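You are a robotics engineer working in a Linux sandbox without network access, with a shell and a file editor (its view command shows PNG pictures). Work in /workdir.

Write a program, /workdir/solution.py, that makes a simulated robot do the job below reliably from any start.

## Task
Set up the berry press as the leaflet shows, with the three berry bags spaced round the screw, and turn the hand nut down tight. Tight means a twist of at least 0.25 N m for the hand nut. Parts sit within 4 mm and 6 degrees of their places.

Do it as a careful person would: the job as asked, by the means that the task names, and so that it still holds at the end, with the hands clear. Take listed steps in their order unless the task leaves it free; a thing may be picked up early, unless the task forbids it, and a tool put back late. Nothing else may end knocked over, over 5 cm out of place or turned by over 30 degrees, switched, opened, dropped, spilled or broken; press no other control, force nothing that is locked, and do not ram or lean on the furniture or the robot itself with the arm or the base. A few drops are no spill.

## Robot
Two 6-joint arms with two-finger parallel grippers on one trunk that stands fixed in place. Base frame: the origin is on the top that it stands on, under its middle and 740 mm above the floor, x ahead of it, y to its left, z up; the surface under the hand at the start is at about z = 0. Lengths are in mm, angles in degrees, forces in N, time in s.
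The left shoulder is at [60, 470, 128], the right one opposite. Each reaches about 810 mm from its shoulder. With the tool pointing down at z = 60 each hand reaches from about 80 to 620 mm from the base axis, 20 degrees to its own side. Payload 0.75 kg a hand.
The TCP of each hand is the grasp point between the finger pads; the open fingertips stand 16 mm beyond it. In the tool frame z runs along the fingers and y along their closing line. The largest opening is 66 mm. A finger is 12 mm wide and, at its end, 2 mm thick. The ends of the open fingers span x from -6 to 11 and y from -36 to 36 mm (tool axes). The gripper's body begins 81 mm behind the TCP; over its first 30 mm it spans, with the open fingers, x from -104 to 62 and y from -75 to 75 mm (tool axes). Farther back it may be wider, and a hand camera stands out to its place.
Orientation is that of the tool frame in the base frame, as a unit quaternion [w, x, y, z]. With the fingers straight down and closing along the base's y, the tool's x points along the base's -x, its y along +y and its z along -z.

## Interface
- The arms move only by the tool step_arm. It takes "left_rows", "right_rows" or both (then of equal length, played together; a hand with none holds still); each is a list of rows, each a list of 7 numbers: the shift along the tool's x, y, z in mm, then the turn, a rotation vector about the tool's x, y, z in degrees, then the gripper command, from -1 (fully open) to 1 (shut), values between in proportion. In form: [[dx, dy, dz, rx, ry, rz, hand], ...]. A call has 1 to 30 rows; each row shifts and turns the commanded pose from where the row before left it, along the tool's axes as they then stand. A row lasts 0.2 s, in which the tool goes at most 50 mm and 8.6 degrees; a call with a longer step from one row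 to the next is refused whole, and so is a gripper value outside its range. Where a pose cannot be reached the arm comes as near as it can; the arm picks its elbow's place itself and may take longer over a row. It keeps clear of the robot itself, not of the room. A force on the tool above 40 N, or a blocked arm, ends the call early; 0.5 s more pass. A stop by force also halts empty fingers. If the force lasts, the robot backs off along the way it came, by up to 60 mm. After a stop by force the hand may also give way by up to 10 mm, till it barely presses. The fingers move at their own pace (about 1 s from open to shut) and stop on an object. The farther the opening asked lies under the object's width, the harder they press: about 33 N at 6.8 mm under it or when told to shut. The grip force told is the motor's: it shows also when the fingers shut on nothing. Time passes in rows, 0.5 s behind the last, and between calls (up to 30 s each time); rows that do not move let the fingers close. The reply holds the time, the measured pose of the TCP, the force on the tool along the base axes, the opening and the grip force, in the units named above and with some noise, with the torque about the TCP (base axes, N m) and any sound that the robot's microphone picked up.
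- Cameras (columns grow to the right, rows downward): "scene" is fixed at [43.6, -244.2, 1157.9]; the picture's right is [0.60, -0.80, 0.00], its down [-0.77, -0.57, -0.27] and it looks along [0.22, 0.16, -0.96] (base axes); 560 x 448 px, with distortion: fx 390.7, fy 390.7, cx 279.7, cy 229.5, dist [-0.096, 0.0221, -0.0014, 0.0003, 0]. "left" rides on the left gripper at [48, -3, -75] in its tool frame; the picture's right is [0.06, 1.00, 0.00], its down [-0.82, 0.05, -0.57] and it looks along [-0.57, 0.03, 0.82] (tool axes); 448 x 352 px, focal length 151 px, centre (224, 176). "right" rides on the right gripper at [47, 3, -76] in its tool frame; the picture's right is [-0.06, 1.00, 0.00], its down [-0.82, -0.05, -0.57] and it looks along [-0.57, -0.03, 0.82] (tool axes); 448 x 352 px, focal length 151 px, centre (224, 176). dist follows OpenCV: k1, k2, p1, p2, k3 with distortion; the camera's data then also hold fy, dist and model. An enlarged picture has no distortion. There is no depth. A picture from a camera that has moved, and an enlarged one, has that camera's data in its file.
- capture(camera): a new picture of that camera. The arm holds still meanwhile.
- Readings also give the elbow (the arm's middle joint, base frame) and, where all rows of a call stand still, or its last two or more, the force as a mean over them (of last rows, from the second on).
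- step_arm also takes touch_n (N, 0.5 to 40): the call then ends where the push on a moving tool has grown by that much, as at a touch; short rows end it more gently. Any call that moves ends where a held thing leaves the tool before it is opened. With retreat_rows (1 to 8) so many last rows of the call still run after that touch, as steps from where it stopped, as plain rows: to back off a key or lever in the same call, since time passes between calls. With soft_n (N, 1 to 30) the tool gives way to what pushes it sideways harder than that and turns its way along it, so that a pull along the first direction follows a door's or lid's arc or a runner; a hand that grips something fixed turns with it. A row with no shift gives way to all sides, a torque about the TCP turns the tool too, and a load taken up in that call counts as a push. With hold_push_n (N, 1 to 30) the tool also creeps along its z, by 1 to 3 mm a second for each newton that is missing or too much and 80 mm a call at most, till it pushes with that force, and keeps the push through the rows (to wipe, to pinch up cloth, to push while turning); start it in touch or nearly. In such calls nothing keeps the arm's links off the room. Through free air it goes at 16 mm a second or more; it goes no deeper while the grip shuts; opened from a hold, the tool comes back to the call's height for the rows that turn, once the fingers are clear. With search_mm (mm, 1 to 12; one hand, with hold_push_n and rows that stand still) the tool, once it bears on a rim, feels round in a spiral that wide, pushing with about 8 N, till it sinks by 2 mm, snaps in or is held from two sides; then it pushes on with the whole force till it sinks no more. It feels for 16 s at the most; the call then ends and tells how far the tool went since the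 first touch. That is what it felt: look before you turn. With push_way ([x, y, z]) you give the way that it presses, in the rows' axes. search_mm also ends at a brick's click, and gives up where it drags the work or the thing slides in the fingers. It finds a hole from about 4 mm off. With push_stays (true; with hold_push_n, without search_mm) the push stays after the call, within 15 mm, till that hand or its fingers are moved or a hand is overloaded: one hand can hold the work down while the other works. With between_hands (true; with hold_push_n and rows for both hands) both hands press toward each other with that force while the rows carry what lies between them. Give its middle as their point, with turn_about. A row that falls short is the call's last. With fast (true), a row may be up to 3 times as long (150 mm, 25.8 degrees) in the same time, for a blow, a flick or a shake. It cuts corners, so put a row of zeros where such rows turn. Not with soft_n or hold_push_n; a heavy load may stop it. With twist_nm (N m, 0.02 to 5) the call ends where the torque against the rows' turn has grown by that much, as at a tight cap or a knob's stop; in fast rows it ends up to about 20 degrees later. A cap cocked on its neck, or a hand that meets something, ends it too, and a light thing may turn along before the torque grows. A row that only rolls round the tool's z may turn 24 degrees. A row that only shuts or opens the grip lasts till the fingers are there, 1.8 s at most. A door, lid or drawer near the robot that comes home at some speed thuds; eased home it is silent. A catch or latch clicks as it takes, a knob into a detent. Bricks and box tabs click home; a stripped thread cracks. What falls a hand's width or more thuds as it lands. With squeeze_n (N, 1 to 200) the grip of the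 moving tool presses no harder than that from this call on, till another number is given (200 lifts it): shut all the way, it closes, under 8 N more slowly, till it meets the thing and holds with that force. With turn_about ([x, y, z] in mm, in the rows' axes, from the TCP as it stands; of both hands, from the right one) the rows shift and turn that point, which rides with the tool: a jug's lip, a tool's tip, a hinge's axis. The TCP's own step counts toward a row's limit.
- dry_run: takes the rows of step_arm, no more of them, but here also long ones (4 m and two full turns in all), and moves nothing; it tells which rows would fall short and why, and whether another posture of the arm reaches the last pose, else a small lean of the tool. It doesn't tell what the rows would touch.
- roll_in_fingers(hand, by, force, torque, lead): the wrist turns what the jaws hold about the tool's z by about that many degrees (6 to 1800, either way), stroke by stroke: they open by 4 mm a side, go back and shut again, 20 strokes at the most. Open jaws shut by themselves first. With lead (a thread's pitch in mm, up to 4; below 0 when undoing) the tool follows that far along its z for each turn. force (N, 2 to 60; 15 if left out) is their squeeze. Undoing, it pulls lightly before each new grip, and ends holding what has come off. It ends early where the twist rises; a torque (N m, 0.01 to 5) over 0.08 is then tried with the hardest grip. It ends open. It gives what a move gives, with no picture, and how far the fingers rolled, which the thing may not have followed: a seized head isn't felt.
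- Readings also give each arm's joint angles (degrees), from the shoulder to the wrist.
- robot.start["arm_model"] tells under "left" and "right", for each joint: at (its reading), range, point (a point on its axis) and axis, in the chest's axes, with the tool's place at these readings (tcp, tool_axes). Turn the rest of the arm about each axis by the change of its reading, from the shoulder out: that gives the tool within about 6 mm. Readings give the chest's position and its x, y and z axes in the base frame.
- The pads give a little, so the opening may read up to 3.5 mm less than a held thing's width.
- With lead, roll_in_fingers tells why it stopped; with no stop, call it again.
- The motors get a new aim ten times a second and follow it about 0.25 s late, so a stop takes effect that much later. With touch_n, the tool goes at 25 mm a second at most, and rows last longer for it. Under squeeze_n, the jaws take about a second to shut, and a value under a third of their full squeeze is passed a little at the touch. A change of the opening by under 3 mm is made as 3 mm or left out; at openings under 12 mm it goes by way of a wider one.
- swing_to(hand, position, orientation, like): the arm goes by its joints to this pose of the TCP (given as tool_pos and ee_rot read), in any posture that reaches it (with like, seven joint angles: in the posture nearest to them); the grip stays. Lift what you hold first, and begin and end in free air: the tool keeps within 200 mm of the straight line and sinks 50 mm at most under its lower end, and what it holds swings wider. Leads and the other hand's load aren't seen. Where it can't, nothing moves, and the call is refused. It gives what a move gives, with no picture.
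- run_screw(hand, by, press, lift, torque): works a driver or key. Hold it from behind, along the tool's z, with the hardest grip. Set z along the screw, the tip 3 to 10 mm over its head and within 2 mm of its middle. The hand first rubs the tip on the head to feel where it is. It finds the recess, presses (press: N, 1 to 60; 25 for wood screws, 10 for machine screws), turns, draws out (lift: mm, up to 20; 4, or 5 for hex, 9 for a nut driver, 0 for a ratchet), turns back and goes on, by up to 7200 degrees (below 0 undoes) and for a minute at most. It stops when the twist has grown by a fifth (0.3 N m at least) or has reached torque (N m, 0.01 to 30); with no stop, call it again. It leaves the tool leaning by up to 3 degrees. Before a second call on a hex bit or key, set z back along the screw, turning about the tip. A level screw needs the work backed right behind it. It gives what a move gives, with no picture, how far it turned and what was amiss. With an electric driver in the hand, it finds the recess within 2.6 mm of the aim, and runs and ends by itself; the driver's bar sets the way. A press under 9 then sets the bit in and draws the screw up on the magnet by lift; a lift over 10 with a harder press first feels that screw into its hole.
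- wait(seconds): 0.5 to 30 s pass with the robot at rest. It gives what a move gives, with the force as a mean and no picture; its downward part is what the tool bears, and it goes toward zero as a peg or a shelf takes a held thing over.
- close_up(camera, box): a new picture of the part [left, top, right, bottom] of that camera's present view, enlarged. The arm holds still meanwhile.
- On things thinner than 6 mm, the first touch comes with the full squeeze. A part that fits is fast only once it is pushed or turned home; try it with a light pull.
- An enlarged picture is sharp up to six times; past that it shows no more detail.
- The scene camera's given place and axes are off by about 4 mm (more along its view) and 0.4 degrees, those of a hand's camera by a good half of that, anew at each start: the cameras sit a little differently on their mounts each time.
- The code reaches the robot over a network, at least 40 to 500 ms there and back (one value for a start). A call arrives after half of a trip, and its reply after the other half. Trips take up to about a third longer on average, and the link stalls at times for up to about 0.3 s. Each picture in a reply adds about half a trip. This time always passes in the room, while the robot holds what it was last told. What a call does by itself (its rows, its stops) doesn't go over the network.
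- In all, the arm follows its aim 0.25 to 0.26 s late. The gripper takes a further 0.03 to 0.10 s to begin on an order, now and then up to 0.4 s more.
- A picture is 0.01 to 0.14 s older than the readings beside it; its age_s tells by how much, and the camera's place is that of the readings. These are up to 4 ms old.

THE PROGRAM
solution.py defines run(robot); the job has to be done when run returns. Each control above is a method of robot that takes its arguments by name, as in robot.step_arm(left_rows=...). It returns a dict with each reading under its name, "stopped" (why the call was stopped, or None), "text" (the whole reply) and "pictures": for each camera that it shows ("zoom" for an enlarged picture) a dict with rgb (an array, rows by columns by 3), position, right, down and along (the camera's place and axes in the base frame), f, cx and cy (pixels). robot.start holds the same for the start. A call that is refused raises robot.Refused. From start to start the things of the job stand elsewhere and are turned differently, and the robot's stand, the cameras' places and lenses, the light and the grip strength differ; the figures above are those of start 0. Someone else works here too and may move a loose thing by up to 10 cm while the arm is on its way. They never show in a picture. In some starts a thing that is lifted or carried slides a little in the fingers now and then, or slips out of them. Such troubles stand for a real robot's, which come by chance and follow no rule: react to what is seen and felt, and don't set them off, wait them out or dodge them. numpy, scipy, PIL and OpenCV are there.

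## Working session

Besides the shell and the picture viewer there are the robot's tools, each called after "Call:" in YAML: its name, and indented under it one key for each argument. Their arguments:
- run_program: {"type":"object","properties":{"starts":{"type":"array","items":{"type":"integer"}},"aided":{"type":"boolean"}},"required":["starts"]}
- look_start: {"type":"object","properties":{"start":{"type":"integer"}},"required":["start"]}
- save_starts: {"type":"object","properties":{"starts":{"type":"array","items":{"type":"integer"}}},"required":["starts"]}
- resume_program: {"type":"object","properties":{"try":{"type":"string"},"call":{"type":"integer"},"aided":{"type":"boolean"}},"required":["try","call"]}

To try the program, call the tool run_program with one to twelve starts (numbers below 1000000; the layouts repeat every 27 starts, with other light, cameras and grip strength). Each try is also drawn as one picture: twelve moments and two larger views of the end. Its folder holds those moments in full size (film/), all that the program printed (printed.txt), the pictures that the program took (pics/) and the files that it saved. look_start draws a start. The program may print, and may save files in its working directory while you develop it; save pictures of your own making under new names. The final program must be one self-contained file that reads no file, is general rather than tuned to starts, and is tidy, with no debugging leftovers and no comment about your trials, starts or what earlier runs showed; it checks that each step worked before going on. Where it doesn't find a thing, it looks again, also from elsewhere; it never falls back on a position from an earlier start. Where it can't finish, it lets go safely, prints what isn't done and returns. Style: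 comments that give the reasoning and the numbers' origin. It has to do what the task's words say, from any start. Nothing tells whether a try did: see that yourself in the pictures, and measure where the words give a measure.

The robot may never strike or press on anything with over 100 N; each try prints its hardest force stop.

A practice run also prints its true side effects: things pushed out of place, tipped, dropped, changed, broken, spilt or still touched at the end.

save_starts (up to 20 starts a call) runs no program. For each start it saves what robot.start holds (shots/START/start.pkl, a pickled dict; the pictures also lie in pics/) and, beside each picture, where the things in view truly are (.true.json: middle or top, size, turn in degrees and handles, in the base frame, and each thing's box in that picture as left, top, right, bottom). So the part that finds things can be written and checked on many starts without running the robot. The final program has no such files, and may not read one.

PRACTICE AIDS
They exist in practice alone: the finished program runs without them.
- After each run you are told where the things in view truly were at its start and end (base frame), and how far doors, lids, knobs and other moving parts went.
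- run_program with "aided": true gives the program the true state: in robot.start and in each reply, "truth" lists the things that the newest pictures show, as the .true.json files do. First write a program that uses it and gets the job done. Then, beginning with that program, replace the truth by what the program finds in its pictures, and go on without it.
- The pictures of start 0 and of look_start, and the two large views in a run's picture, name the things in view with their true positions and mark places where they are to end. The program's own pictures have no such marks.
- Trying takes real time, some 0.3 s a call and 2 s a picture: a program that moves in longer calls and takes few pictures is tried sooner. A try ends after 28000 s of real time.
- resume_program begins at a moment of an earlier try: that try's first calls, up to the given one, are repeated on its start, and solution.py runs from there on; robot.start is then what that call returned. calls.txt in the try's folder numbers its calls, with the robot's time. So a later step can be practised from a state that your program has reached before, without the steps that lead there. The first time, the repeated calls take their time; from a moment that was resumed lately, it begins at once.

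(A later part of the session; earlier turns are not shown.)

```bash
cd /workdir && cat src/a_base.py src/b_shapes.py
```

```text
"""Sets up the berry press: drain plate, three bags, ten staves, hoop, ram and hand nut.

Lengths are in mm and angles in degrees; a pose is a 4 x 4 matrix in the base frame.
"""
import copy
import itertools
from contextlib import suppress

import cv2
import numpy as np
from numpy.linalg import inv, norm
from scipy.optimize import least_squares
from scipy.spatial import ConvexHull
from scipy.spatial.transform import Rotation

DEG = np.pi / 180


class Trouble(Exception):
    """A step did not work out; its text says what was seen or felt."""


# ---------------------------------------------------------------- poses

def at(x=0.0, y=0.0, z=0.0):
    pose = np.eye(4)
    pose[:3, 3] = x, y, z
    return pose


def _turn(i, j, angle):
    pose = np.eye(4)
    pose[i, i] = pose[j, j] = np.cos(angle * DEG)
    pose[j, i] = np.sin(angle * DEG)
    pose[i, j] = -pose[j, i]
    return pose


def rx(angle):
    return _turn(1, 2, angle)


def ry(angle):
    return _turn(2, 0, angle)


def rz(angle):
    return _turn(0, 1, angle)


def from_step(step):
    """The pose that a shift and a rotation vector (six numbers) lead to."""
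    pose = at(*step[:3])
    pose[:3, :3] = cv2.Rodrigues(np.asarray(step[3:], float) * DEG)[0]
    return pose


def to_step(pose):
    return np.r_[pose[:3, 3], Rotation.from_matrix(pose[:3, :3]).as_rotvec() / DEG]


def carry(pose, points):
    return np.asarray(points, float) @ pose[:3, :3].T + pose[:3, 3]


def unit(vectors):
    return vectors / (norm(vectors, axis=-1, keepdims=True) + 1e-12)


def bearing(vector):
    return np.arctan2(vector[1], vector[0]) / DEG


def lean(pose):
    """The angle between a pose's z axis and the vertical."""
    return np.arccos(np.clip(pose[2, 2], -1, 1)) / DEG


def wrap(angle, period=360):
    return (angle + period / 2) % period - period / 2


# ---------------------------------------------------------------- shapes

class Solid:
    """A convex body, given by its corners. It blocks sight lines and paths."""

    def __init__(self, corners, planes=None):
        self.corners = np.asarray(corners, float)
        if planes is None:
            planes = ConvexHull(self.corners).equations
            planes = planes[np.unique(planes.round(4) + 0.0, axis=0, return_index=True)[1]]
        self.planes = planes
        self.middle = (self.corners.min(0) + self.corners.max(0)) / 2
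        self.radius = norm(self.corners - self.middle, axis=1).max()

    def moved(self, pose):
        return Solid(carry(pose, self.corners), self.planes @ inv(pose))

    def distance(self, points):
        """Exact over a face, a little short near an edge, negative inside."""
        return (points @ self.planes[:, :3].T + self.planes[:, 3]).max(-1)

    def hides(self, points, eye, swell):
        """Which sight lines pass through the body when it is swollen by so many mm."""
        start = points @ self.planes[:, :3].T + self.planes[:, 3] - swell
        slope = (eye - points) @ self.planes[:, :3].T
        cut = -start / np.where(abs(slope) < 1e-9, 1e-9, slope)
        enter = np.where(slope <= -1e-9, cut, 0).max(1).clip(min=0)
        return enter < np.where(slope > -1e-9, cut, 1).min(1).clip(max=1)


def box(xs, ys, zs):
    return np.array(list(itertools.product(xs, ys, zs)), float)


def ring(radius, z, count):
    angles = np.arange(count) * 2 * np.pi / count
    return np.c_[radius * np.cos(angles), radius * np.sin(angles), np.full(count, float(z))]


class Shape:
    """A part as convex solids, with points along the edges that a camera can see."""

    def __init__(self, step=5.0):
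        self.step = step
        self.solids = []
        self.edges = np.zeros((0, 6))       # point and direction
        self.flanks = np.zeros((0, 4))      # radius, z and normal of turned surfaces
        self.tints = np.zeros((0, 5))       # point, colour and how much that colour counts there

    @property
    def middle(self):
        corners = np.vstack([solid.corners for solid in self.solids])
        return (corners.min(0) + corners.max(0)) / 2

    @property
    def radius(self):
        return norm(np.vstack([solid.corners for solid in self.solids]) - self.middle, axis=1).max()

    def tint(self, points, colour, weight):
        self.tints = np.vstack([self.tints, [[*point, colour, weight / len(points)] for point in points]])
        return self

    def line(self, a, b):
        a, b = np.asarray(a, float), np.asarray(b, float)
        count = int(np.clip(round(norm(b - a) / self.step), 1, 14))
        points = a + (b - a) * ((np.arange(count) + 0.5) / count)[:, None]
        self.edges = np.vstack([self.edges, np.c_[points, np.tile(unit(b - a), (count, 1))]])
        return self

    def loop(self, corners):
        for a, b in zip(corners, np.roll(corners, -1, axis=0)):
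            self.line(a, b)
        return self

    def circle(self, radius, z, most=48):
        points = ring(radius, z, int(np.clip(2 * np.pi * radius / self.step, 16, most)))
        self.edges = np.vstack([self.edges, np.c_[points, np.cross([0, 0, 1 / radius], points)]])
        return self

    def block(self, corners, edges=True):
        solid = Solid(corners)
        self.solids.append(solid)
        on_face = abs(solid.corners @ solid.planes[:, :3].T + solid.planes[:, 3]) < 1e-3
        for i, j in itertools.combinations(range(len(corners) if edges else 0), 2):
            if (on_face[i] & on_face[j]).sum() >= 2:
                self.line(solid.corners[i], solid.corners[j])
        return self

    def turned(self, profile, outline=True):
        """A convex body of revolution about z, from (radius, z) pairs going up."""
        self.block(np.vstack([ring(r * 1.005, z, 20) for r, z in profile]), edges=False)
        for a, b in zip(np.array(profile[:-1], float), np.array(profile[1:], float)):
            count = int(norm(b - a) / self.step) if outline else 0
            normal = unit(np.array([b[1] - a[1], a[0] - b[0]]))
            for k in range(count):
                self.flanks = np.vstack([self.flanks, np.r_[a + (b - a) * (k + 0.5) / count, normal]])
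        return self

    def outline(self, eye):
        """The edges, and the points where sight lines from eye graze turned surfaces."""
        r, z, out, up = self.flanks.T
        cosine = (r - up * (eye[2] - z) / out) / (norm(eye[:2]) + 1e-9)
        parts = [self.edges]
        for side in (-1, 1):
            angle = bearing(eye) * DEG + side * np.arccos(cosine.clip(-1, 1))
            points = np.c_[r * np.cos(angle), r * np.sin(angle), z]
            normals = np.c_[out * np.cos(angle), out * np.sin(angle), up]
            parts.append(np.c_[points, unit(np.cross(normals, points - eye))][abs(cosine) < 1])
        return np.vstack(parts)


# The parts' sizes were measured in enlarged pictures from calibrated hand cameras.
# Each part's origin is in the middle of its foot; the pan's x points along its spout.
PAN_TOP, SOCKET_FLOOR, SOCKET_RADIUS, SCREW_TOP = 46.1, 30.0, 67.13, 170.0
PLATE_TOP, BAG_TOP, STAVE_SHOULDER, STAVE_TOP, HOOP_TOP, RAM_TOP = 2.5, 50.0, 90.0, 108.0, 16.0, 56.0
PINK, GREY = 3, 4       # the colours' layers in a survey


def pan_shape():
    shape = Shape(6).turned([(104, 0), (104, 42)], outline=False).turned([(82, 30), (82, PAN_TOP)], outline=False)
    shape.turned([(7.6, PAN_TOP), (7.6, SCREW_TOP)]).block(box((100, 124), (-11, 11), (20, 42)), edges=False)
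    shape.circle(104, 42).circle(98.9, 42).circle(82.05, PAN_TOP).circle(6.1, SCREW_TOP)
    for k in range(10):
        shape.loop(carry(rz(36 * k), box((59.9, 74.36), (-16.75, 16.75), (PAN_TOP,))[[0, 1, 3, 2]]))
    return shape


def plate_shape():
    shape = Shape(4).turned([(57, 0), (57, PLATE_TOP)]).turned([(12.5, PLATE_TOP), (12.5, 19.5)])
    shape.circle(57, PLATE_TOP).circle(12.5, PLATE_TOP).circle(12.5, 19.5).circle(8.65, 19.5)
    return shape.tint(ring(40, PLATE_TOP, 12), GREY, 0.3).tint(ring(68, 0, 12), GREY, -0.3)


def bag_shape():
    shape = Shape(3).turned([(17, 0), (20.3, 4.5), (21.6, 12), (21.6, 30), (20.7, 38), (18.7, 44), (12.6, BAG_TOP)])
    for radius, z in ((19, 8), (20.5, 23), (20.5, 33), (16, 45)):
        shape.tint(ring(radius, z, 12), PINK, 0.5)
    return shape.circle(17, 0).circle(12.6, BAG_TOP - 0.3)


def stave_shape():
    """x runs through the thickness. The foot has a chamfer of 2 mm, the tenon a taper."""
    shape = Shape(4).block(box((-7, 7), (-16.5, 16.5), (2, STAVE_SHOULDER)))
    return shape.block(np.vstack([box((-3, 3), (-11, 11), (STAVE_SHOULDER, 102)), box((-1.2, 1.2), (-7, 7), (STAVE_TOP,))]))


def hoop_shape():
    """x runs through the lugs. Only the top face is seen well, as the sides mirror the table."""
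    shape = Shape(3).circle(76.4, HOOP_TOP, 150).circle(72.7, HOOP_TOP, 150)
    wall = np.vstack([carry(rz(side * 9), box((72.5, 76.7), (0,), (0, HOOP_TOP))) for side in (-1, 1)])
    for k in range(20):
        shape.block(carry(rz(18 * k), wall), edges=False)
    for turn in (rz(0), rz(180)):
        lug = carry(turn, box((76, 98.2), (-4, 4), (0, HOOP_TOP)))
        shape.block(lug, edges=False).line(lug[1], lug[5]).line(lug[5], lug[7]).line(lug[7], lug[3])
    return shape


def ram_shape():
    shape = Shape(4).turned([(56.2, 0), (56.2, 16)]).turned([(19, 16), (19, RAM_TOP)])
    return shape.circle(56.2, 0).circle(56.2, 16).circle(19, 16).circle(19, RAM_TOP).circle(8.9, RAM_TOP)


def nut_shape():
    shape = Shape(3).turned([(16, 0), (16, 23.8)]).circle(16, 0).circle(16, 23.8).circle(8.2, 23.8)
    for k in range(4):
        shape.block(carry(rz(90 * k), box((15, 28.4), (-5.4, 5.4), (9.3, 22.5))))
    return shape


def rack_shape():
    shape = Shape(8).block(box((-54, 54), (-100, 100), (0, 23.8)))
    for x, y in itertools.product((-26, 26), range(-76, 77, 38)):
        shape.loop(box((x - 17.4, x + 17.4), (y - 7.9, y + 7.9), (23.8,))[[0, 1, 3, 2]])
    return shape


def leaflet_shape():
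    """An A3 sheet that leans back by 30 degrees on a stand; the origin is under its front edge."""
    shape = Shape(8).block(np.vstack([box((0, 190), (-210, 210), (0,)), box((148,), (-210, 210), (257,))]), edges=False)
    shape.line((0, -210, 0), (0, 210, 0)).line((0, -210, 0), (74, -210, 128)).line((0, 210, 0), (74, 210, 128))
    across = np.linspace(-200, 200, 12)
    return shape.tint(box((9,), across, (15,)), GREY, 1).tint(box((-12,), across, (0,)), GREY, -1) \
                .tint(box((9, 19), (-200, 200), (15,)), GREY, 0.5).tint(box((9, 19), (-222, 222), (15,)), GREY, -0.5)


SHAPES = {'pan': pan_shape(), 'plate': plate_shape(), 'bag': bag_shape(), 'stave': stave_shape(), 'hoop': hoop_shape(),
          'ram': ram_shape(), 'nut': nut_shape(), 'rack': rack_shape(), 'leaflet': leaflet_shape()}


class Thing:
    """A part or an obstacle at a known place."""

    def __init__(self, kind, pose, seat=None):
        self.kind, self.shape = kind, SHAPES[kind]
        self.seat, self.passing = seat, False
        self.put(pose)

    def put(self, pose):
        self.pose, self.middle = pose, carry(pose, self.shape.middle)
        self.solids = [solid.moved(pose) for solid in self.shape.solids]


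# The gripper in the tool frame, measured in pictures from the other hand. A row of FINGER
# is a cross-section: z, lowest and highest x, inner and outer face beyond half the opening.
FINGER = np.array([[16, -3.5, 9.5, 0, 2.5], [0, -9.5, 12.5, 1.5, 9], [-20, -16, 16, 4, 17],
                   [-45, -25, 26, 7, 26], [-81, -29, 30, 9, 29]])
GRIPPER_BODY = np.array(
    [[0, y, -98, 25] for y in range(-60, 61, 20)]                           # the fingers' rail
    + [[-24, 0, -98, 20], [51, 0, -86, 16], [36, 0, -108, 20]]              # its middle, the camera
    + [[-88, 0, -122, 38], [-106, 0, -112, 20], [-52, 0, -122, 28]]         # the bracket
    + [[0, 0, z, 40] for z in (-135, -170, -200)], float)                   # motor and wrist


def finger_points(gap, side, levels, across):
    low, high, inner, outer = (np.interp(-levels, -FINGER[:, 0], FINGER[:, k]) for k in range(1, 5))
    return np.vstack([np.c_[low + (high - low) * share, side * (gap / 2 + face), levels]
                      for share in np.linspace(0, 1, across) for face in (inner, outer)])


def finger_solids(gap):
    return [Solid(finger_points(gap, side, FINGER[:, 0], 2)) for side in (-1, 1)]


def gripper_balls(gap):
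    """The gripper as balls (x, y, z, radius); the slim fingers as points on their faces."""
    levels = np.array([16, 11, 5, -2, -10, -19, -29, -40, -52, -66, -80.0])
    points = np.vstack([finger_points(gap, side, levels, 4) for side in (-1, 1)])
    return np.vstack([np.c_[points, np.zeros(len(points))], GRIPPER_BODY])
```

```bash
cd /workdir && cat src/c_vision.py src/d_arm.py
```

```text
# ---------------------------------------------------------------- seeing

def camera_pose(picture):
    pose = at(*picture['position'])
    left, _, right = np.linalg.svd(np.c_[picture['right'], picture['down'], picture['along']])
    pose[:3, :3] = left @ right
    return pose


def zoom_box(picture, pixel, half_width):
    """The box of the picture's own proportions round a pixel, within the sharp sixfold zoom."""
    size = np.array(picture['rgb'].shape[1::-1])
    half = np.clip(half_width / size[0], 1 / 12, 1 / 2) * size
    pixel = np.clip(pixel, half, size - half)
    return [int(round(value)) for value in (*(pixel - half), *(pixel + half))]


def edge_field(image, width):
    """Edge directions as (cos, sin) of twice their normal's angle, so that either contrast counts
    alike and an edge of a few grey levels nearly as much as a strong one. It is spread by `width`
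    pixels, and what is the same all round (the wood's grain) is taken off."""
    gx, gy = (cv2.Sobel(image, -1, *order) / 8 for order in ((1, 0), (0, 1)))
    field = np.dstack([(gx * gx - gy * gy).sum(2), 2 * (gx * gy).sum(2)])
    field /= (gx * gx + gy * gy).sum(2)[..., None] + 3.0 ** 2
    return cv2.GaussianBlur(field, (0, 0), width) - cv2.blur(field, (int(width * 12) | 1,) * 2)


class View:
    """An undistorted picture, its camera's pose, and the fingers that stand in it."""

    def __init__(self, picture, pose, fingers=()):
        self.rgb, self.f, self.pose, self.fingers = picture['rgb'], picture['f'], pose, fingers
        self.centre = np.array([picture['cx'], picture['cy']]) - 0.5    # in array indices
        self.size = np.array(self.rgb.shape[1::-1])

    def smooth(self):
        return cv2.GaussianBlur(self.rgb.astype(np.float32), (0, 0), 0.8)

    def local(self, points):
        return (points - self.pose[:3, 3]) @ self.pose[:3, :3]

    def project(self, points):
        local = self.local(points)
        return local[..., :2] / local[..., 2:].clip(min=1) * self.f + self.centre

    def sample(self, image, points):
        """The values of a picture of this view at rows of points."""
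        return cv2.remap(image, np.float32(self.project(points)), None, cv2.INTER_LINEAR)

    def ray(self, pixel):
        return self.pose[:3, :3] @ np.r_[(pixel - self.centre) / self.f, 1]

    def shows(self, points, own=(), others=()):
        """Which points are in the picture and not hidden. A part's own solids are shrunk, so that
        its surface counts as seen; others are swollen, so that their edges aren't taken for its."""
        pixels, eye = self.project(points), self.pose[:3, 3]
        seen = (pixels > 3).all(1) & (pixels < self.size - 4).all(1) & (self.local(points)[:, 2] > 15)
        for solids, swell in ((self.fingers, 1.5), (own, -0.5), (others, 0.8)):
            for solid in solids if seen.any() else ():
                rays, middle = unit(points[seen] - eye), solid.middle - eye
                if len(rays) and middle @ middle - (rays @ middle).max() ** 2 < (solid.radius + 2) ** 2:
                    seen[seen] = ~solid.hides(points[seen], eye, swell)
        return seen

    def outline(self, shape, pose, others=()):
        """A part's visible edge points, their pixels, and the edges' normals in the picture."""
        edges = shape.outline(carry(inv(pose), self.pose[:3, 3]))
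        points, along = carry(pose, edges[:, :3]), edges[:, 3:] @ pose[:3, :3].T
        seen = self.shows(points, [solid.moved(pose) for solid in shape.solids], others)
        seen &= norm(np.cross(along, unit(points - self.pose[:3, 3])), axis=1) > 0.25   # not end on
        pixels = self.project(points[seen])
        along = unit(self.project(points[seen] + 0.01 * along[seen]) - pixels)
        return points[seen], pixels, along[:, ::-1] * [1, -1]


def nearest_edges(image, pixels, normals, reach):
    """How far along each normal the likeliest edge lies, and its step in grey levels per pixel."""
    steps = np.arange(-np.ceil(reach) - 1, np.ceil(reach) + 1.1, 0.5)
    sideways = (normals[:, ::-1] * [1, -1])[:, None, None] * np.arange(-2, 3)[:, None]
    grid = (pixels[:, None, None] + normals[:, None, None] * steps[:, None, None] + sideways).astype(np.float32)
    profile = cv2.remap(image, grid.reshape(len(pixels), -1, 2), None, cv2.INTER_CUBIC, borderMode=cv2.BORDER_REPLICATE)
    profile = profile.reshape(len(pixels), len(steps), 5, 3).mean(2)
    slope = norm(profile[:, 2:] - profile[:, :-2], axis=2)
    before, here, after, steps = slope[:, :-2], slope[:, 1:-1], slope[:, 2:], steps[2:-2]
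    merit = (here >= after) * (here > before) * np.sqrt(here) * np.exp(-(steps / reach) ** 2)
    best = np.arange(len(pixels)), merit.argmax(1)
    fraction = (before - after)[best] / np.minimum((before - 2 * here + after)[best], -1e-9)
    return steps[best[1]] + 0.25 * fraction.clip(-1, 1), here[best] * (merit[best] > 0)


FAINT = 2.4     # grey levels per pixel: about what the table's grain and the cameras' noise give


def fit(shape, pose, views, spread, reaches=(4, 2.5, 1.5, 1), others=(), frame=None):
    """Moves a part till its edges lie on those in the pictures.

    `spread` tells how far it may be off in each of the six freedoms, along the axes of `frame`
    (the base's axes at the part, if left out); `reaches` how many mm to search in each round.
    Returns the pose, the share of visible edge points that were met, and their number."""
    frame = at(*pose[:3, 3]) if frame is None else frame
    rest, step, stiffness = inv(frame) @ pose, np.zeros(6), 1 / np.array(spread, float) ** 2
    views = [(view, view.smooth()) for view in views if len(view.outline(shape, pose, others)[0]) > 5]
    met = np.zeros(0)
    for reach in reaches:
        marks = []
        for view, image in views:
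            points, pixels, normals = view.outline(shape, pose, others)
            if len(points):
                scale = view.f / np.median(view.local(points)[:, 2])       # pixels per mm
                span = max(reach * scale, 2.0)
                offset, slope = nearest_edges(image, pixels, normals, span)
                marks.append((view, carry(inv(pose), points), pixels + normals * offset[:, None], normals,
                              slope / (slope + 3 * FAINT) * (slope > FAINT), span, scale))
        for _ in range(4):
            matrix, vector, met = np.diag(stiffness), step * stiffness, np.zeros(0)
            for view, points, targets, normals, trust, span, scale in marks:
                points = carry(pose, points)
                local = view.local(points)
                miss = ((view.project(points) - targets) * normals).sum(1)
                pull = np.c_[normals, -(normals * local[:, :2]).sum(1) / local[:, 2]] * view.f / local[:, 2:]
                pull = pull @ view.pose[:3, :3].T @ frame[:3, :3]
                slopes = np.c_[pull, np.cross(carry(inv(frame), points) - step[:3], pull) * DEG]
                weight = trust / (1 + (3.5 * miss / span) ** 2) ** 2
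                matrix = matrix + slopes.T @ (slopes * weight[:, None])
                vector = vector + slopes.T @ (weight * miss)
                met = np.r_[met, (abs(miss) < max(1.0, 0.5 * scale)) & (trust > 0)]
            step = step - np.linalg.solve(matrix, vector)
            pose = frame @ from_step(step) @ rest
    return pose, met.sum() / (len(met) + 5), len(met)


def slide(shape, poses, view, reach, others=()):
    """Swings each of several guesses about the camera, by up to `reach` mm, to where its outline
    matches the picture best. Returns them with the best match first."""
    eye, found = view.pose[:3, 3], []
    span = int(reach * view.f / max(view.local(poses[0][:3, 3])[2], 60)) + 1
    field = np.pad(edge_field(view.smooth(), max(1.5, span / 40)), ((span, span), (span, span), (0, 0)))
    for pose in poses:
        _, pixels, normals = view.outline(shape, pose, others)
        if len(pixels):
            match = np.zeros((2 * span + 1,) * 2, np.float32)
            for (u, v), (a, b) in zip(pixels.round().astype(int), normals):
                match += field[v:v + 2 * span + 1, u:u + 2 * span + 1] @ np.float32([a * a - b * b, 2 * a * b])
            shift = np.array(np.unravel_index(match.argmax(), match.shape))[::-1] - span
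            swing = np.cross(unit(view.ray(pixels.mean(0))), unit(view.ray(pixels.mean(0) + shift))) / DEG
            found.append((match.max() / (len(pixels) + 10), at(*eye) @ from_step(np.r_[0, 0, 0, swing]) @ at(*-eye) @ pose))
    return [pose for _, pose in sorted(found, key=lambda pair: -pair[0])]


def redness(rgb):
    """Near 1 on the red enamel, near 0 on wood: wood has green well above blue and near its red."""
    red, green, blue = np.moveaxis(rgb.astype(np.float32) + 4, -1, 0)
    return np.clip((np.log(red / green) - 1.0 * np.log(green / blue).clip(min=0) - 0.3) / 0.3, 0, 1)


def pinkness(rgb):
    """Near 1 on the bags: they have far more red than green, but about as much blue."""
    red, green, blue = np.moveaxis(np.log(rgb + 4.0), -1, 0)
    return (np.clip((0.2 - green + blue) / 0.15, 0, 1) * np.clip((red - green - 0.12) / 0.1, 0, 1)
            * np.clip((0.95 - red + blue) / 0.2, 0, 1))


def greyness(rgb):
    """Near 1 on bright steel and paper, under a warm or a cold light."""
    red, green, blue = np.moveaxis(np.log(rgb + 4.0), -1, 0)
    return (np.clip((0.6 - abs(red - blue)) / 0.2, 0, 1) * np.clip((0.25 - red + green) / 0.1, 0, 1)
            * np.clip((green - 4.1) / 0.3, 0, 1))


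def turn_to_lugs(pose, views, others, span):
    """Turns the hoop, by up to `span`, to where its lugs shine: they have more blue than what lies beside them."""
    yaws = np.arange(-span, span + 0.1, 0.5)
    points = np.array([carry(pose @ rz(yaw), box((-94, -88, -81, 81, 88, 94), (-7, 0, 7), (HOOP_TOP,))) for yaw in yaws])
    shine = 10 - abs(yaws) / span       # where no lug shows, it stays as it is
    for view in views:
        seen = view.shows(points.reshape(-1, 3), others=others).reshape(-1, 6, 3).all(2)
        blue = view.sample(view.smooth()[..., 2], points).reshape(-1, 6, 3)
        shine += (seen * (blue[..., 1] - blue[..., ::2].max(2) - 10).clip(0, 60)).sum(1)
    return pose @ rz(yaws[np.convolve(shine, np.ones(7), 'same').argmax()])


def match(kind, guess, views, spread, others, frame):
    """Fits a part from a guess that is within a few mm. Returns how sure that is, and the pose."""
    shape = SHAPES[kind]
    if kind == 'hoop':
        guess = turn_to_lugs(guess, views, others, 15)
    # A wide search may be caught by edges beside the part, a narrow one may not reach it.
    pose, share, count = max((fit(shape, guess, views, spread, reaches, others, frame) for reaches in ((5, 3, 2, 1.2, 0.8), (2, 1.5, 1.2, 0.8))),
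                             key=lambda result: result[1])
    if kind == 'bag':       # too lumpy for its outline to be met closely
        points, colours = carry(pose, np.vstack([ring(17, z, 12) for z in (10, 25, 40)])), np.zeros((0, 3))
        for view in views:
            u, v = view.project(points[view.shows(points, others=others)]).round().astype(int).T
            colours = np.vstack([colours, view.rgb[v, u]])
        share = (share + pinkness(colours).sum() / (len(colours) + 2)) / 2
    return share * min(1, count / 20), pose


def locate(thing, view, others, reach=14):
    """Where a thing at rest is, if within `reach` of where it was taken to be, and how sure that is."""
    eye, spread = view.pose[:3, 3], [4, 4, 2.5] + ([0.4, 0.4, 5] if lean(thing.pose) < 5 else [3, 3, 5])
    guesses = [thing.pose]
    yaws = range(-45, 45, 9) if thing.kind == 'nut' else [0]     # slipping fingers leave the nut at any angle
    for swung in slide(thing.shape, [thing.pose @ rz(yaw) for yaw in yaws], view, reach, others)[:1]:
        ray, yaw = carry(swung, thing.shape.middle) - eye, np.clip(bearing((inv(thing.pose) @ swung)[:, 0]), yaws[0], yaws[-1])
        guesses.append(at(*eye + ray * (thing.middle[2] - eye[2]) / ray[2] - thing.middle) @ thing.pose @ rz(yaw))
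    return max((match(thing.kind, guess, [view], spread, others, at(*carry(guess, thing.shape.middle))) for guess in guesses),
               key=lambda pair: pair[0])


def locate_in_views(thing, views, others, reach):
    """The same from several pictures together."""
    guesses = [thing.pose] + [locate(thing, view, others, reach)[1] for view in views]
    return max((match(thing.kind, guess, views, [4, 4, 1.5, 0.4, 0.4, 5], others, at(*thing.middle)) for guess in guesses),
               key=lambda pair: pair[0])


def locate_astray(kind, seat, views, others):
    """Where a part is that has missed its seat, and how sure that is: beside it, on top of it, or askew."""
    views = sorted(views, key=lambda view: -len(view.outline(SHAPES[kind], seat, others)[0]))[:4]
    guesses = [seat, at(z=16) @ seat] + [at(z=9) @ seat @ rz(side) @ ry(7) @ rz(-side) for side in range(0, 360, 60)]
    guesses = [locate(Thing(kind, guess), view, others, 18)[1] for guess in guesses for view in views[:2]]
    spread = [6, 6, 4] + [1 if kind == 'bag' else 6] * 3
    return max((match(kind, guess, views, spread, others, at(*carry(guess, SHAPES[kind].middle))) for guess in guesses),
               key=lambda pair: pair[0], default=(0, seat))


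def locate_held(thing, view, pad):
    """Where a thing in the fingers is, and how sure that is. The jaws fix only its place along their
    closing line: it may have slid in the plane between them, and swung about that line through `pad`."""
    # A bag's lumps tell nothing of a swing, and little else; the hoop may droop from its narrow wall.
    lumpy = thing.kind == 'bag'
    spread = [3, 0.7, 3, 3 if thing.kind == 'hoop' else 1, 1 if lumpy else 4, 1]
    field, found = edge_field(view.smooth(), 2.5), []
    shifts = box(range(-12, 13, 2), (0,), range(-8, 19, 2)) @ pad[:3, :3].T
    for swing in (0,) if lumpy else range(-32, 33, 4):
        pose = pad @ ry(swing) @ inv(pad) @ thing.pose
        points, _, normals = view.outline(thing.shape, pose)
        if len(points):
            a, b = normals.T
            merit = (view.sample(field, points + shifts[:, None]) * np.c_[a * a - b * b, 2 * a * b]).sum((1, 2))
            found.append((merit.max() / (len(points) + 10), at(*shifts[merit.argmax()]) @ pose))
    guesses = [thing.pose] + [pose for _, pose in sorted(found, key=lambda pair: -pair[0])[:3]]
    fits = [match(thing.kind, guess, [view], spread, (), pad) for guess in guesses]
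    # Mostly it has stayed as it was, so a fit that takes it far has to be clearly better.
    return max(fits, key=lambda pair: pair[0] - 0.008 * min(7, norm(to_step(inv(pad) @ pair[1] @ inv(thing.pose) @ pad))))


# ---------------------------------------------------------------- the arms

# The links and ranges are those of robot.start["arm_model"], without its fixed third joint.
SHOULDER = {'left': at(60, 470, 128), 'right': at(60, -470, 128)}
OTHER = {'left': 'right', 'right': 'left'}
ELBOW, FOREARM, HAND = (59.55, 0, 300), 300, 199.7
# Kept well inside the ranges, and off the stretched elbow and the straight wrist.
LOWEST = np.array([-130, -95, 24, -160, 14, -167])
HIGHEST = np.array([130, 63, 165, 160, 119, 167])
PARKED = np.array([0, -50, 112, 0, 95, 0.0])     # folded up over its own base
OPEN = 66.0
SHAKE = np.array([0.4, 0, -1.0, 0.5, 0.9, 0.5])     # just breaks each joint loose; elbow and wrist cancel


def links(shoulder, q):
    """The poses of elbow, wrist and tool."""
    elbow = shoulder @ rz(q[0]) @ ry(q[1]) @ at(*ELBOW) @ ry(q[2])
    wrist = elbow @ at(z=FOREARM) @ rz(q[3]) @ ry(q[4])
    return elbow, wrist, wrist @ rz(q[5]) @ at(z=HAND)


def forward(shoulder, q):
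    return links(shoulder, q)[2]


def inverse(shoulder, pose):
    """The joint angles for a tool pose, with the elbow up. Out of reach, the elbow is stretched."""
    pose = inv(shoulder) @ pose
    wrist = pose[:3, 3] - HAND * pose[:3, 2]
    upper, kink = norm(ELBOW), np.arctan2(ELBOW[0], ELBOW[2])
    bend = np.arccos(np.clip((wrist @ wrist - upper ** 2 - FOREARM ** 2) / (2 * upper * FOREARM), -1, 1))
    pitch = np.arctan2(norm(wrist[:2]), wrist[2]) - np.arctan2(FOREARM * np.sin(bend), upper + FOREARM * np.cos(bend))
    q = bearing(wrist), (pitch - kink) / DEG, (bend + kink) / DEG
    rest = (rz(q[0]) @ ry(q[1] + q[2]))[:3, :3].T @ pose[:3, :3]
    return np.array([*q, bearing(rest[:2, 2]), lean(rest), bearing([-rest[2, 0], rest[2, 1]])])


def allowed(q):
    """Within the ranges, with the wrist not so near the shoulder's axis that it would whirl round."""
    reach = (ry(q[1]) @ at(*ELBOW) @ ry(q[2]))[0] @ [0, 0, FOREARM, 1]
    return bool((q > LOWEST).all() and (q < HIGHEST).all() and reach > 70)


def straight(shoulder, start, goal, step=12):
    """Joint angles along a straight move of the tool from one pose to another."""
    move = to_step(inv(start) @ goal)
    count = int(max(norm(move[:3]) / step, norm(move[3:]) / 4)) + 1
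    return [inverse(shoulder, start @ from_step(move * k / count)) for k in range(count + 1)]


def slack(q):
    """How far a joint's aim must lead it to keep it going down (first row) or up in angle, as
    measured in free air. Shoulder and elbow lift the arm's weight when their angle goes down."""
    shoulder = 1.5 + 1.4 * (ry(q[1]) @ at(*ELBOW))[0, 3] / 300
    return np.array([[-0.12, -max(shoulder, 0.6), -0.7, -0.12, -0.25, -0.12], [0.12, -0.15, 0.0, 0.12, 0.25, 0.12]])


class Arm:
    """One arm with its camera. Joint angles are the true ones: readings plus calibrated offsets."""

    def __init__(self, robot, side):
        self.robot, self.side, self.reply = robot, side, robot.start
        self.wide = robot.start['pictures'][side]
        self.shoulder, self.offset = SHOULDER[side], np.zeros(6)
        self.told_mount = inv(self.told_pose()) @ camera_pose(self.wide)
        self.mount = self.told_mount
        self.opening = OPEN
        self.aim_at(self.told_pose())

    def aim_at(self, pose):
        """Notes the commanded pose, and the joint readings that the motors aim at with it."""
        self.commanded, self.aim = pose, inverse(SHOULDER[self.side], pose)

    def told_pose(self):
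        w, x, y, z = self.reply[self.side + '_ee_rot']
        pose = at(*self.reply[self.side + '_tool_pos'])
        pose[:3, :3] = Rotation.from_quat([x, y, z, w]).as_matrix()
        return pose

    @property
    def q(self):
        return inverse(SHOULDER[self.side], self.told_pose()) + self.offset

    @property
    def pose(self):
        return forward(self.shoulder, self.q)

    @property
    def gap(self):
        return self.reply[self.side + '_finger_gap']

    @property
    def twist(self):
        return self.reply[self.side + '_wrist_torque'][2]

    def look(self, point, radius):
        """An enlarged picture round a point. The joints creep, so the picture's own pose is used."""
        local = carry(inv(self.pose @ self.mount), point)
        scale = self.wide['f'] / max(local[2], 20)
        return self.look_box(zoom_box(self.wide, local[:2] * scale + [self.wide['cx'], self.wide['cy']], 1.27 * radius * scale))

    def look_at(self, thing, margin):
        """An enlarged picture of as much of a thing as the camera can see, and so many mm round it."""
        view = View(self.wide, None)
        view.reading, view.gap = self.q - self.offset, self.gap
        points, pixels, _ = self.place_view(view).outline(thing.shape, thing.pose)
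        if not len(points):
            raise Trouble(f'the {thing.kind} is out of sight')
        margins = margin * view.f / view.local(points)[:, 2:]
        low, high = (pixels - margins).min(0), (pixels + margins).max(0)
        return self.look_box(zoom_box(self.wide, (low + high) / 2, ((high - low) / view.size).max() * view.size[0] / 2))

    def look_box(self, corners):
        picture = self.robot.close_up(camera=self.side, box=corners)['pictures']['zoom']
        view = View(picture, None)
        view.reading, view.gap = inverse(SHOULDER[self.side], camera_pose(picture) @ inv(self.told_mount)), self.gap
        return self.place_view(view)

    def place_view(self, view):
        view.tool = forward(self.shoulder, view.reading + self.offset)
        view.pose = view.tool @ self.mount
        view.fingers = [solid.moved(view.tool) for solid in finger_solids(view.gap)]
        return view

    def synchronise(self):
        """Rows count from the commanded pose, which no reading tells; swing_to sets it outright."""
        pose = self.told_pose()
        x, y, z, w = Rotation.from_matrix(pose[:3, :3]).as_quat()
        with suppress(self.robot.Refused):
            self.reply = self.robot.swing_to(hand=self.side, position=pose[:3, 3].tolist(), orientation=[w, x, y, z],
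                                             like=list(self.reply[self.side + '_joint angles']))
            self.aim_at(pose)

    def send(self, aims, **options):
        """Plays joint aims, one row each, or more where a row would be too long. The robot takes rows
        to 0.1 mm and 0.01 degrees, so they are rounded here and the next row makes up for it."""
        rows, reached = [], [self.commanded]
        for start, goal in zip([self.aim] + aims, aims):
            for count in itertools.count(1):
                poses = [forward(SHOULDER[self.side], start + (goal - start) * k / count) for k in range(count + 1)]
                steps = [to_step(inv(a) @ b) for a, b in zip(poses, poses[1:])]
                if all(norm(step[:3]) < 49 and norm(step[3:]) < 8.5 for step in steps):
                    break
            for pose in poses[1:]:
                step = [round(float(value), digits) for value, digits in zip(to_step(inv(reached[-1]) @ pose), (1, 1, 1, 2, 2, 2))]
                rows.append(step + [1 - 2 * self.opening / OPEN])
                reached.append(reached[-1] @ from_step(step))
        for first in range(0, len(rows), 30):
            self.reply = self.robot.step_arm(**{self.side + '_rows': rows[first:first + 30]}, **options)
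            if self.reply['stopped'] or 'out of reach' in self.reply['text']:
                self.aim_at(self.told_pose())       # a stop sets the commanded pose to the measured one
                raise Trouble(f"the {self.side} arm was stopped: {self.reply['stopped'] or 'out of reach'}")
        self.commanded, self.aim = reached[-1], aims[-1]

    def follow(self, path, pace=1.0, **options):
        """Goes through a list of joint angles, starting and ending gently, with the aims leading
        each joint by its slack. Pace 1 is 200 mm or 37 degrees a second."""
        path = np.array([self.q, *path])
        dense = [path[0]]
        for a, b in zip(path, path[1:]):
            count = int(abs(b - a).max() / 4) + 1
            dense += [a + (b - a) * (k + 1) / count for k in range(count)]
        dense, poses = np.array(dense), [forward(self.shoulder, q) for q in dense]
        steps = np.array([to_step(inv(a) @ b) for a, b in zip(poses, poses[1:])])
        rows = np.max([norm(steps[:, :3], axis=1) / 40, norm(steps[:, 3:], axis=1) / 7.4, abs(np.diff(dense, axis=0)).max(1) / 9], 0)
        way = np.r_[0, np.cumsum(rows / pace + 1e-9)]
        count = int(np.ceil(way[-1] + min(1.5, way[-1])))
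        speed = np.minimum(np.minimum(np.arange(count), np.arange(count)[::-1]) * 0.35 + 0.4, 1)
        stops = np.cumsum(speed) / speed.sum() * way[-1]
        lead, last, aims = self.aim + self.offset - path[0], path[0], []
        for q in np.transpose([np.interp(stops, way, angles) for angles in dense.T]):
            down, up = slack(q)
            moves = abs(q - last) > 0.12
            lead = np.where(moves, np.where(q > last, up, down), lead)
            last = np.where(moves, q, last)
            aims.append(q + lead - self.offset)
        self.send(aims, **options)

    def line(self, *goals, pace=1.0):
        """Takes the tool through these poses in straight moves."""
        self.follow([q for a, b in zip((self.pose, *goals), goals) for q in straight(self.shoulder, a, b)[1:]], pace)

    def miss(self, goal, point):
        """How far a point that rides with the tool is from where the goal would have it."""
        return carry(self.pose, point) - carry(goal, point)

    def come_down(self, goal, point):
        """The joints stick and slip by a millimetre or two, so small corrections only make them hunt.
        Instead the last stretch down is repeated, with the aim shifted against the miss."""
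        shift = np.zeros(3)
        for count in range(7):
            if count:
                self.line(at(*shift + [0, 0, 12]) @ goal, at(*shift) @ goal, pace=0.25)
            else:
                self.line(goal, pace=0.4)
            miss = self.miss(goal, point)
            log('    miss', miss)  #DBG
            if norm(miss[:2]) < 2 + count / 4 and abs(miss[2]) < 2.5 + count / 4:
                return
            if miss[2] > 9:     # far more than the joints ever stick
                break
            shift -= 0.6 * miss.clip(-5, 5)
        raise Trouble(f'the {self.side} hand does not get down to its grip')

    def dip(self, goal, point, depth):
        """Takes a point down through the place where the goal has it, to within a millimetre. A dying
        shake settles the other joints till the shoulder's arc leads there; then the shoulder alone moves."""
        mouth, shift = carry(goal, point), np.zeros(3)
        down = np.array([0, 1, 0, 0, 0, 0]) / norm((mouth - self.shoulder[:3, 3])[:2]) / DEG      # by 1 mm
        self.follow([inverse(self.shoulder, goal) - 11 * down], 0.25)
        for count in range(8):
            q = inverse(self.shoulder, at(*shift) @ goal)
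            centre = q + slack(q).mean(0) - self.offset
            centre[1] = self.q[1] + slack(q)[:, 1].mean() - self.offset[1] if count == 0 else self.aim[1]
            self.send([centre + SHAKE * share for share in (1, -0.85, 0.7, -0.55, 0.4, -0.25, 0.1, 0)])
            height = self.miss(goal, point)[2]
            ahead = (carry(forward(self.shoulder, self.q + height * down), point) - mouth)[:2]
            log('    miss', np.r_[ahead, height])  #DBG
            if norm(ahead) < 0.6 + 0.07 * count:
                break
            if norm(ahead) > 7:     # in free air the joints leave 4 mm at the most
                raise Trouble(f"something is in the {self.side} hand's way")
            shift[:2] -= ahead / (count + 2)
        centre[1] = self.q[1] + slack(q)[1, 1] - self.offset[1]
        self.send([centre + down * way for way in np.linspace(0, height + depth, 5)])

    def set_opening(self, opening, squeeze=None):
        self.opening = opening
        self.send([self.aim], **({} if squeeze is None else {'squeeze_n': squeeze}))
```

```bash
cd /workdir && cat src/e_world.py src/f_calib.py
```

```text
# ---------------------------------------------------------------- keeping clear

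def octagon(width, top):
    return carry(rz(22.5), np.vstack([ring(width / 2 / np.cos(22.5 * DEG), z, 8) for z in (0, top)]))


# The camera post between the arms, and each arm's base plate, column, shoulder and wiring box.
POST = [Solid(octagon(110, 110)), Solid(np.vstack([box((-45, 30), (-30, 30), (100,)), box((-150, 30), (-30, 30), (900,))]))]
BASES = [Solid(corners + [*shoulder[:2, 3], 0]) for shoulder in SHOULDER.values()
         for corners in (octagon(203, 7), octagon(134, 82), octagon(116, 150), box((-200, -60), (-65, 65), (0, 70)))]


def walls(things=()):
    """The room's walls may begin just behind the table, and 140 mm beyond its sides."""
    sides = [max([640] + [sign * thing.middle[1] + 160 for thing in things]) for sign in (-1, 1)]
    return [Solid(box(xs, ys, (0, 900))) for xs, ys in (((755, 900), (-900, 900)), ((-300, 900), (-sides[0], -1000)),
                                                       ((-300, 900), (sides[1], 1000)))]


def parked_arm(side):
    x, y = SHOULDER[side][:2, 3]
    return Solid(box((x - 250, x + 170), (y - 90, y + 90), (240, 560)))


class Space:
    """The room that one arm has, with its fingers at some opening and perhaps a load (points in
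    the tool frame) between them."""

    def __init__(self, arm, solids, gap=OPEN, load=()):
        self.shoulder, self.solids = arm.shoulder, list(solids) + POST + BASES + [parked_arm(OTHER[arm.side])]
        self.balls = np.vstack([gripper_balls(gap), np.c_[np.reshape(load, (-1, 3)), np.zeros(len(load))]])
        self.middles = np.array([solid.middle for solid in self.solids])
        self.radii = np.array([solid.radius for solid in self.solids])

    def elbow_room(self, tool):
        """The robot lets its gripper come no nearer to its own base than 175 to 200 mm, as dry runs tell."""
        return norm(carry(tool, [0, 0, -90]) - [*self.shoulder[:2, 3], 60]) - 180

    def clearance(self, q, enough=40.0):
        """The least distance from the table and the solids, up to `enough`."""
        elbow, wrist, tool = links(self.shoulder, q)
        forearm = elbow[:3, 3] + (wrist - elbow)[:3, 3] * np.linspace(0, 1, 7)[:, None]
        points = np.vstack([carry(tool, self.balls[:, :3]), forearm])
        radii = np.r_[self.balls[:, 3], np.full(7, 42.0)]
        least = min(enough, (points[:, 2] - radii).min(), max(self.elbow_room(tool), 3))
        apart = np.sqrt(((points ** 2).sum(1)[:, None] - 2 * points @ self.middles.T + (self.middles ** 2).sum(1)).clip(min=0))
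        apart -= radii[:, None] + self.radii
        for k in np.flatnonzero(apart.min(0) < least):
            near = apart[:, k] < least
            if near.any():
                least = min(least, np.maximum(self.solids[k].distance(points[near]) - radii[near], apart[near, k]).min())
        return least

    def free(self, q, margin):
        return allowed(q) and self.clearance(q, margin) >= margin

    def way_out(self, q, margin):
        """Postures that lift the tool straight up out of a tight place, as far as that gains room."""
        way, tool, room, useful = [q], forward(self.shoulder, q), self.clearance(q, margin), 1
        while room < margin - 1 and len(way) < 12:
            q = inverse(self.shoulder, at(z=12 * len(way)) @ tool)
            new = self.clearance(q, margin)
            if not allowed(q) or abs(q - way[-1]).max() > 15 or new < room - 1.5:
                break
            way.append(q)
            if new > room + 1:
                room, useful = new, len(way)
        return way[:useful]

    def route(self, start, goal):
        """Joint angles that lead from start to goal, with as wide a margin as can be had."""
        for margin in (28, 18, 10):
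            out, back = self.way_out(start, margin), self.way_out(goal, margin)
            between = self.connect(out[-1], back[-1], margin)
            if between is not None:
                return out[1:] + between + back[::-1]
        raise Trouble('no free way for the arm')

    def connect(self, start, goal, margin):
        """The postures between start and goal: none, those of a lifted arm, or those of two random
        trees that grow till they meet. Near either end, the room that there is there will do."""
        ends = [(forward(self.shoulder, q)[:3, 3], min(margin, self.clearance(q) - 3)) for q in (start, goal)]
        chance, sweep = np.random.default_rng(0), np.array([1, 1, 1, 0.5, 0.5, 0.25])

        def passable(a, b):
            count = int(abs((b - a) * sweep).max() / 1.5) + 1
            for q in a + (b - a) * chance.permutation(np.arange(1, count + 1) / count)[:, None]:
                place = forward(self.shoulder, q)[:3, 3]
                need = min(margin, *(room + 0.25 * norm(place - end) for end, room in ends))
                if self.clearance(q, need) < need or not (allowed(q) or abs(q - start).max() < 8):
                    return False
            return True

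        def lifted(q, by):
            return np.r_[q[0], max(q[1] - by, min(q[1], -45)), q[2:]]

        detours = [[]] + [[lifted((start + goal) / 2, by)] for by in (8, 16)]
        detours += [[lifted(start, a), lifted(goal, b)] for a, b in sorted(itertools.product((0, 8, 18, 35), repeat=2), key=sum)[1:]]
        for detour in detours:
            path = [start, *detour, goal]
            if all(passable(a, b) for a, b in zip(path, path[1:])):
                return detour
        trees = [[start]], [[goal]]     # each node is kept as the whole way to it
        for k in range(1500):
            own, other = trees[k % 2], trees[1 - k % 2]
            target = chance.uniform(np.minimum(start, goal) - 50, np.maximum(start, goal) + 50)
            way = min(own, key=lambda way: norm((way[-1] - target) * sweep))
            node = way[-1] + (target - way[-1]) * min(1, chance.uniform(4, 30) / norm((target - way[-1]) * sweep))
            if passable(way[-1], node):
                own.append(way + [node])
                back = min(other, key=lambda way: norm((way[-1] - node) * sweep))
                if passable(node, back[-1]):
                    path = (own[-1] + back[::-1])[::1 - 2 * (k % 2)]
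                    for i in range(len(path)):      # cut the corners that can be cut
                        while i + 2 < len(path) and passable(path[i], path[i + 2]):
                            del path[i + 1]
                    return path[1:-1]
        return None


# ---------------------------------------------------------------- calibration

# Until the table has been surveyed, the arms stay above the screw and before the leaflet.
UNSURVEYED = [Solid(box((-100, 130), (-700, 700), (0, 112))), Solid(box((130, 800), (-700, 700), (0, 175))),
              Solid(box((560, 800), (-400, 620), (0, 290)))] + walls()
PLATFORM = at(z=PAN_TOP)


# Shoulder, elbow and wrist angles from which a hand's camera overlooks the table from about 400 mm
# up: near its own base, farther out, and farther out with the camera turned to look back.
OVERLOOKS = {'near': (-20, 86, 0, 117, 0), 'far': (-14, 88, 0, 88, 0), 'back': (12, 56, 0, 110, 160)}


def overlook(side, kind, inward):
    """Such a posture, swung by `inward` degrees from straight ahead toward the other arm."""
    return np.r_[inward if side == 'right' else -inward, OVERLOOKS[kind]].astype(float)


def go_looking(arm, q):
    """Takes the arm to a posture above all things. Tells whether it got there: if not, other views will do."""
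    arm.opening = OPEN      # so the fingers hide least
    try:
        arm.follow(Space(arm, UNSURVEYED).route(arm.q, q))
    except Trouble as trouble:
        log('NO LOOK', trouble, q)  #DBG
        arm.synchronise()
        return False
    return True


def sighting(arm, point, distance, azimuth, tilt, roll, off_axis):
    """The tool pose that has a point in view `off_axis` degrees from the fingers' direction. Up to
    25 degrees the view is free; beyond that it is the wedge between the fingers."""
    ahead = arm.mount[:3, 3] + distance * np.array([-np.sin(off_axis * DEG), 0, np.cos(off_axis * DEG)])
    return at(*point) @ rz(azimuth) @ ry(180 - tilt) @ rz(roll) @ at(*-ahead)


class Calibration:
    """The readings are off by degrees, but nearly all of that is a fixed offset in each joint, in the
    camera's mount and in the arm's base. The pan's sockets make a good target: each picture of them tells where
    the camera truly is, and from many the offsets and the pan's own place follow together."""

    def __init__(self, arms):
        self.arms, self.sightings, self.pan = list(arms), [], None
        self.red_spouts = np.zeros((2, 10))
        joints, mount, shoulder = [0.5, 1, 1, 3, 3, 3], [2.5] * 3 + [0.3] * 3, [4, 4, 1.5, 0.4, 0.4]
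        self.spread = np.r_[(joints + mount + shoulder) * len(self.arms), 200, 200, 90]
        self.values = np.zeros(len(self.spread))

    def add(self, arm, view, pan_pose):
        if self.pan is None:
            self.pan = self.first = at(*pan_pose[:2, 3]) @ rz(bearing(pan_pose[:, 0]))
        pan_pose = pan_pose @ rz(36 * round(wrap(bearing(self.pan[:, 0]) - bearing(pan_pose[:, 0])) / 36))
        self.sightings.append((arm, view.reading, inv(view.pose) @ pan_pose @ PLATFORM))
        red = redness(view.smooth())
        for k in range(10):
            points = carry(pan_pose @ rz(36 * k), box((110, 118), (-6, 0, 6), (35,)))
            u, v = view.project(points[view.shows(points)]).round().astype(int).T
            self.red_spouts[:, k] += red[v, u].sum(), len(u)
        self.solve()

    def spout(self):
        """The pan's pose with x along the spout: the one place beside the rim that is red from all sides."""
        return self.pan @ rz(36 * np.argmax(self.red_spouts[0] / (self.red_spouts[1] + 6)))

    def _adopt(self, values):
        for arm, own in zip(self.arms, values[:-3].reshape(len(self.arms), -1)):
            arm.offset, arm.mount = own[:6], arm.told_mount @ from_step(own[6:12])
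            arm.shoulder = SHOULDER[arm.side] @ from_step(np.r_[own[12:], 0])
        self.pan = self.first @ at(*values[-3:-1]) @ rz(values[-1])

    def misses(self):
        back = inv(self.pan @ PLATFORM)
        return np.array([to_step(back @ forward(arm.shoulder, reading + arm.offset) @ arm.mount @ seen)
                         for arm, reading, seen in self.sightings])

    def solve(self):
        def residuals(values):
            self._adopt(values)
            misses = (self.misses() / [0.4, 0.4, 0.7, 0.2, 0.2, 0.15]).ravel()     # what a good fit leaves
            return np.r_[misses / (1 + (misses / 3) ** 2) ** 0.25, values / self.spread]
        self.values = least_squares(residuals, self.values, x_scale=self.spread.clip(max=10), max_nfev=25, ftol=1e-4).x
        self._adopt(self.values)


def match_pan(view, guess, reach, yaws=(0,), depths=(0,)):
    """The pan's pose in one picture and the share of its edge points met. It is tried from several
    yaws and distances and, as the sockets alone tell little about a tilt, from several tilts."""
    away = unit(guess[:3, 3] - view.pose[:3, 3])
    tilts = [PLATFORM @ rx(a) @ ry(b) @ inv(PLATFORM) for a, b in itertools.product(np.arange(-7.5, 8, 2.5), repeat=2)]
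    best, variants = (guess, 0.0), [rz(yaw) for yaw in yaws]
    for _ in range(4):
        for start in [at(*away * depth) @ best[0] for depth in depths]:
            for pose in slide(SHAPES['pan'], [start @ variant for variant in variants], view, reach)[:3]:
                for reaches in ((8, 5, 3, 3), (2, 1.5, 1, 1)):
                    pose, share, count = fit(SHAPES['pan'], pose, [view], [15] * 3 + [4] * 3, reaches)
                if count > 120 and share > best[1]:
                    best = pose, share
                if best[1] > 0.85:
                    return best
        variants, reach = tilts, 12
    return best


def sighting_postures(arm, middle, count):
    """Random postures clear of the table in which the camera looks steeply down on a place."""
    space, found = Space(arm, UNSURVEYED), []
    towards = bearing(middle - arm.shoulder[:3, 3])
    choices = np.random.default_rng(1).uniform([210, -90, -15, -165], [360, 90, 60, 165], (count, 4))
    for distance, azimuth, tilt, roll in choices:
        pose = sighting(arm, [*middle[:2], 60], distance, towards + azimuth, tilt, roll, 22)
        q, steepness = inverse(arm.shoulder, pose), unit(carry(pose, arm.mount[:3, 3]) - middle)[2]
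        if steepness > 0.75 and q[4] > 25 and space.free(q, 35):
            found.append((steepness, q))
    return found


def find_pan(arm):
    """The largest red patch on the table is the pan. Its sockets give the yaw but for tenths of a turn."""
    for kind, inward in (('far', 57), ('far', 42), ('far', 72), ('near', 60), ('back', 50)):
        go_looking(arm, overlook(arm.side, kind, inward))
        wide = arm.look_box([0, 0, *arm.wide['rgb'].shape[1::-1]])
        table = np.mgrid[100:560:4, -320:320:4, 30:31].reshape(3, 115, 160).transpose(1, 2, 0)
        red = cv2.GaussianBlur(wide.sample(redness(wide.smooth()), table), (0, 0), 15)
        middle = table[np.unravel_index(red.argmax(), red.shape)]
        postures = sighting_postures(arm, middle, 300) if red.max() > 0.3 else []
        if not postures:
            continue
        above = max(postures, key=lambda pair: pair[0] - abs(pair[1] - arm.q).max() / 600)[1]
        go_looking(arm, above)
        view = arm.look(middle, 165)
        pose, share = match_pan(view, at(*middle[:2]), 65, range(0, 36, 6), (0, -14, 14, -28, 28))
        log('first', arm.side, middle, red.max(), above, 'share %.2f' % share, to_step(pose)); keep('first', view, pose)  #DBG
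        if share > 0.7:
            return view, pose
    raise Trouble('the pan was not found')


def calibration_postures(arm, pan, count):
    """Postures that show the pan and differ as much as they can in every joint."""
    found = np.array([q for _, q in sighting_postures(arm, pan[:3, 3], 1500)])
    chosen = [arm.q]
    for _ in range(count):
        apart = norm((found[:, None] - chosen) / (found.std(0) + 5), axis=2).min(1)
        chosen.append(found[apart.argmax()])
    return sorted(chosen[1:], key=lambda q: q[5] * np.sign(-arm.q[5]))


def calibrate(calibration, arm):
    calibration.add(arm, *find_pan(arm))
    good = 0
    for q in calibration_postures(arm, calibration.pan, 10):
        if not go_looking(arm, q):
            continue
        view = arm.look(carry(calibration.pan, [0, 0, 60]), 125 if good > 1 else 145)
        pose, share = match_pan(view, calibration.pan, 12) if good > 2 else match_pan(view, calibration.pan, 45, (0, -4, 4), (0, -12, 12))
        log('cal', arm.side, q, 'share %.2f' % share, to_step(inv(calibration.pan) @ pose)); keep('cal', view, pose)  #DBG
        if share > 0.7:
            calibration.add(arm, view, pose)
            good += 1
    if good < 5:
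        raise Trouble(f'the {arm.side} camera saw the pan too seldom to calibrate its arm')
```

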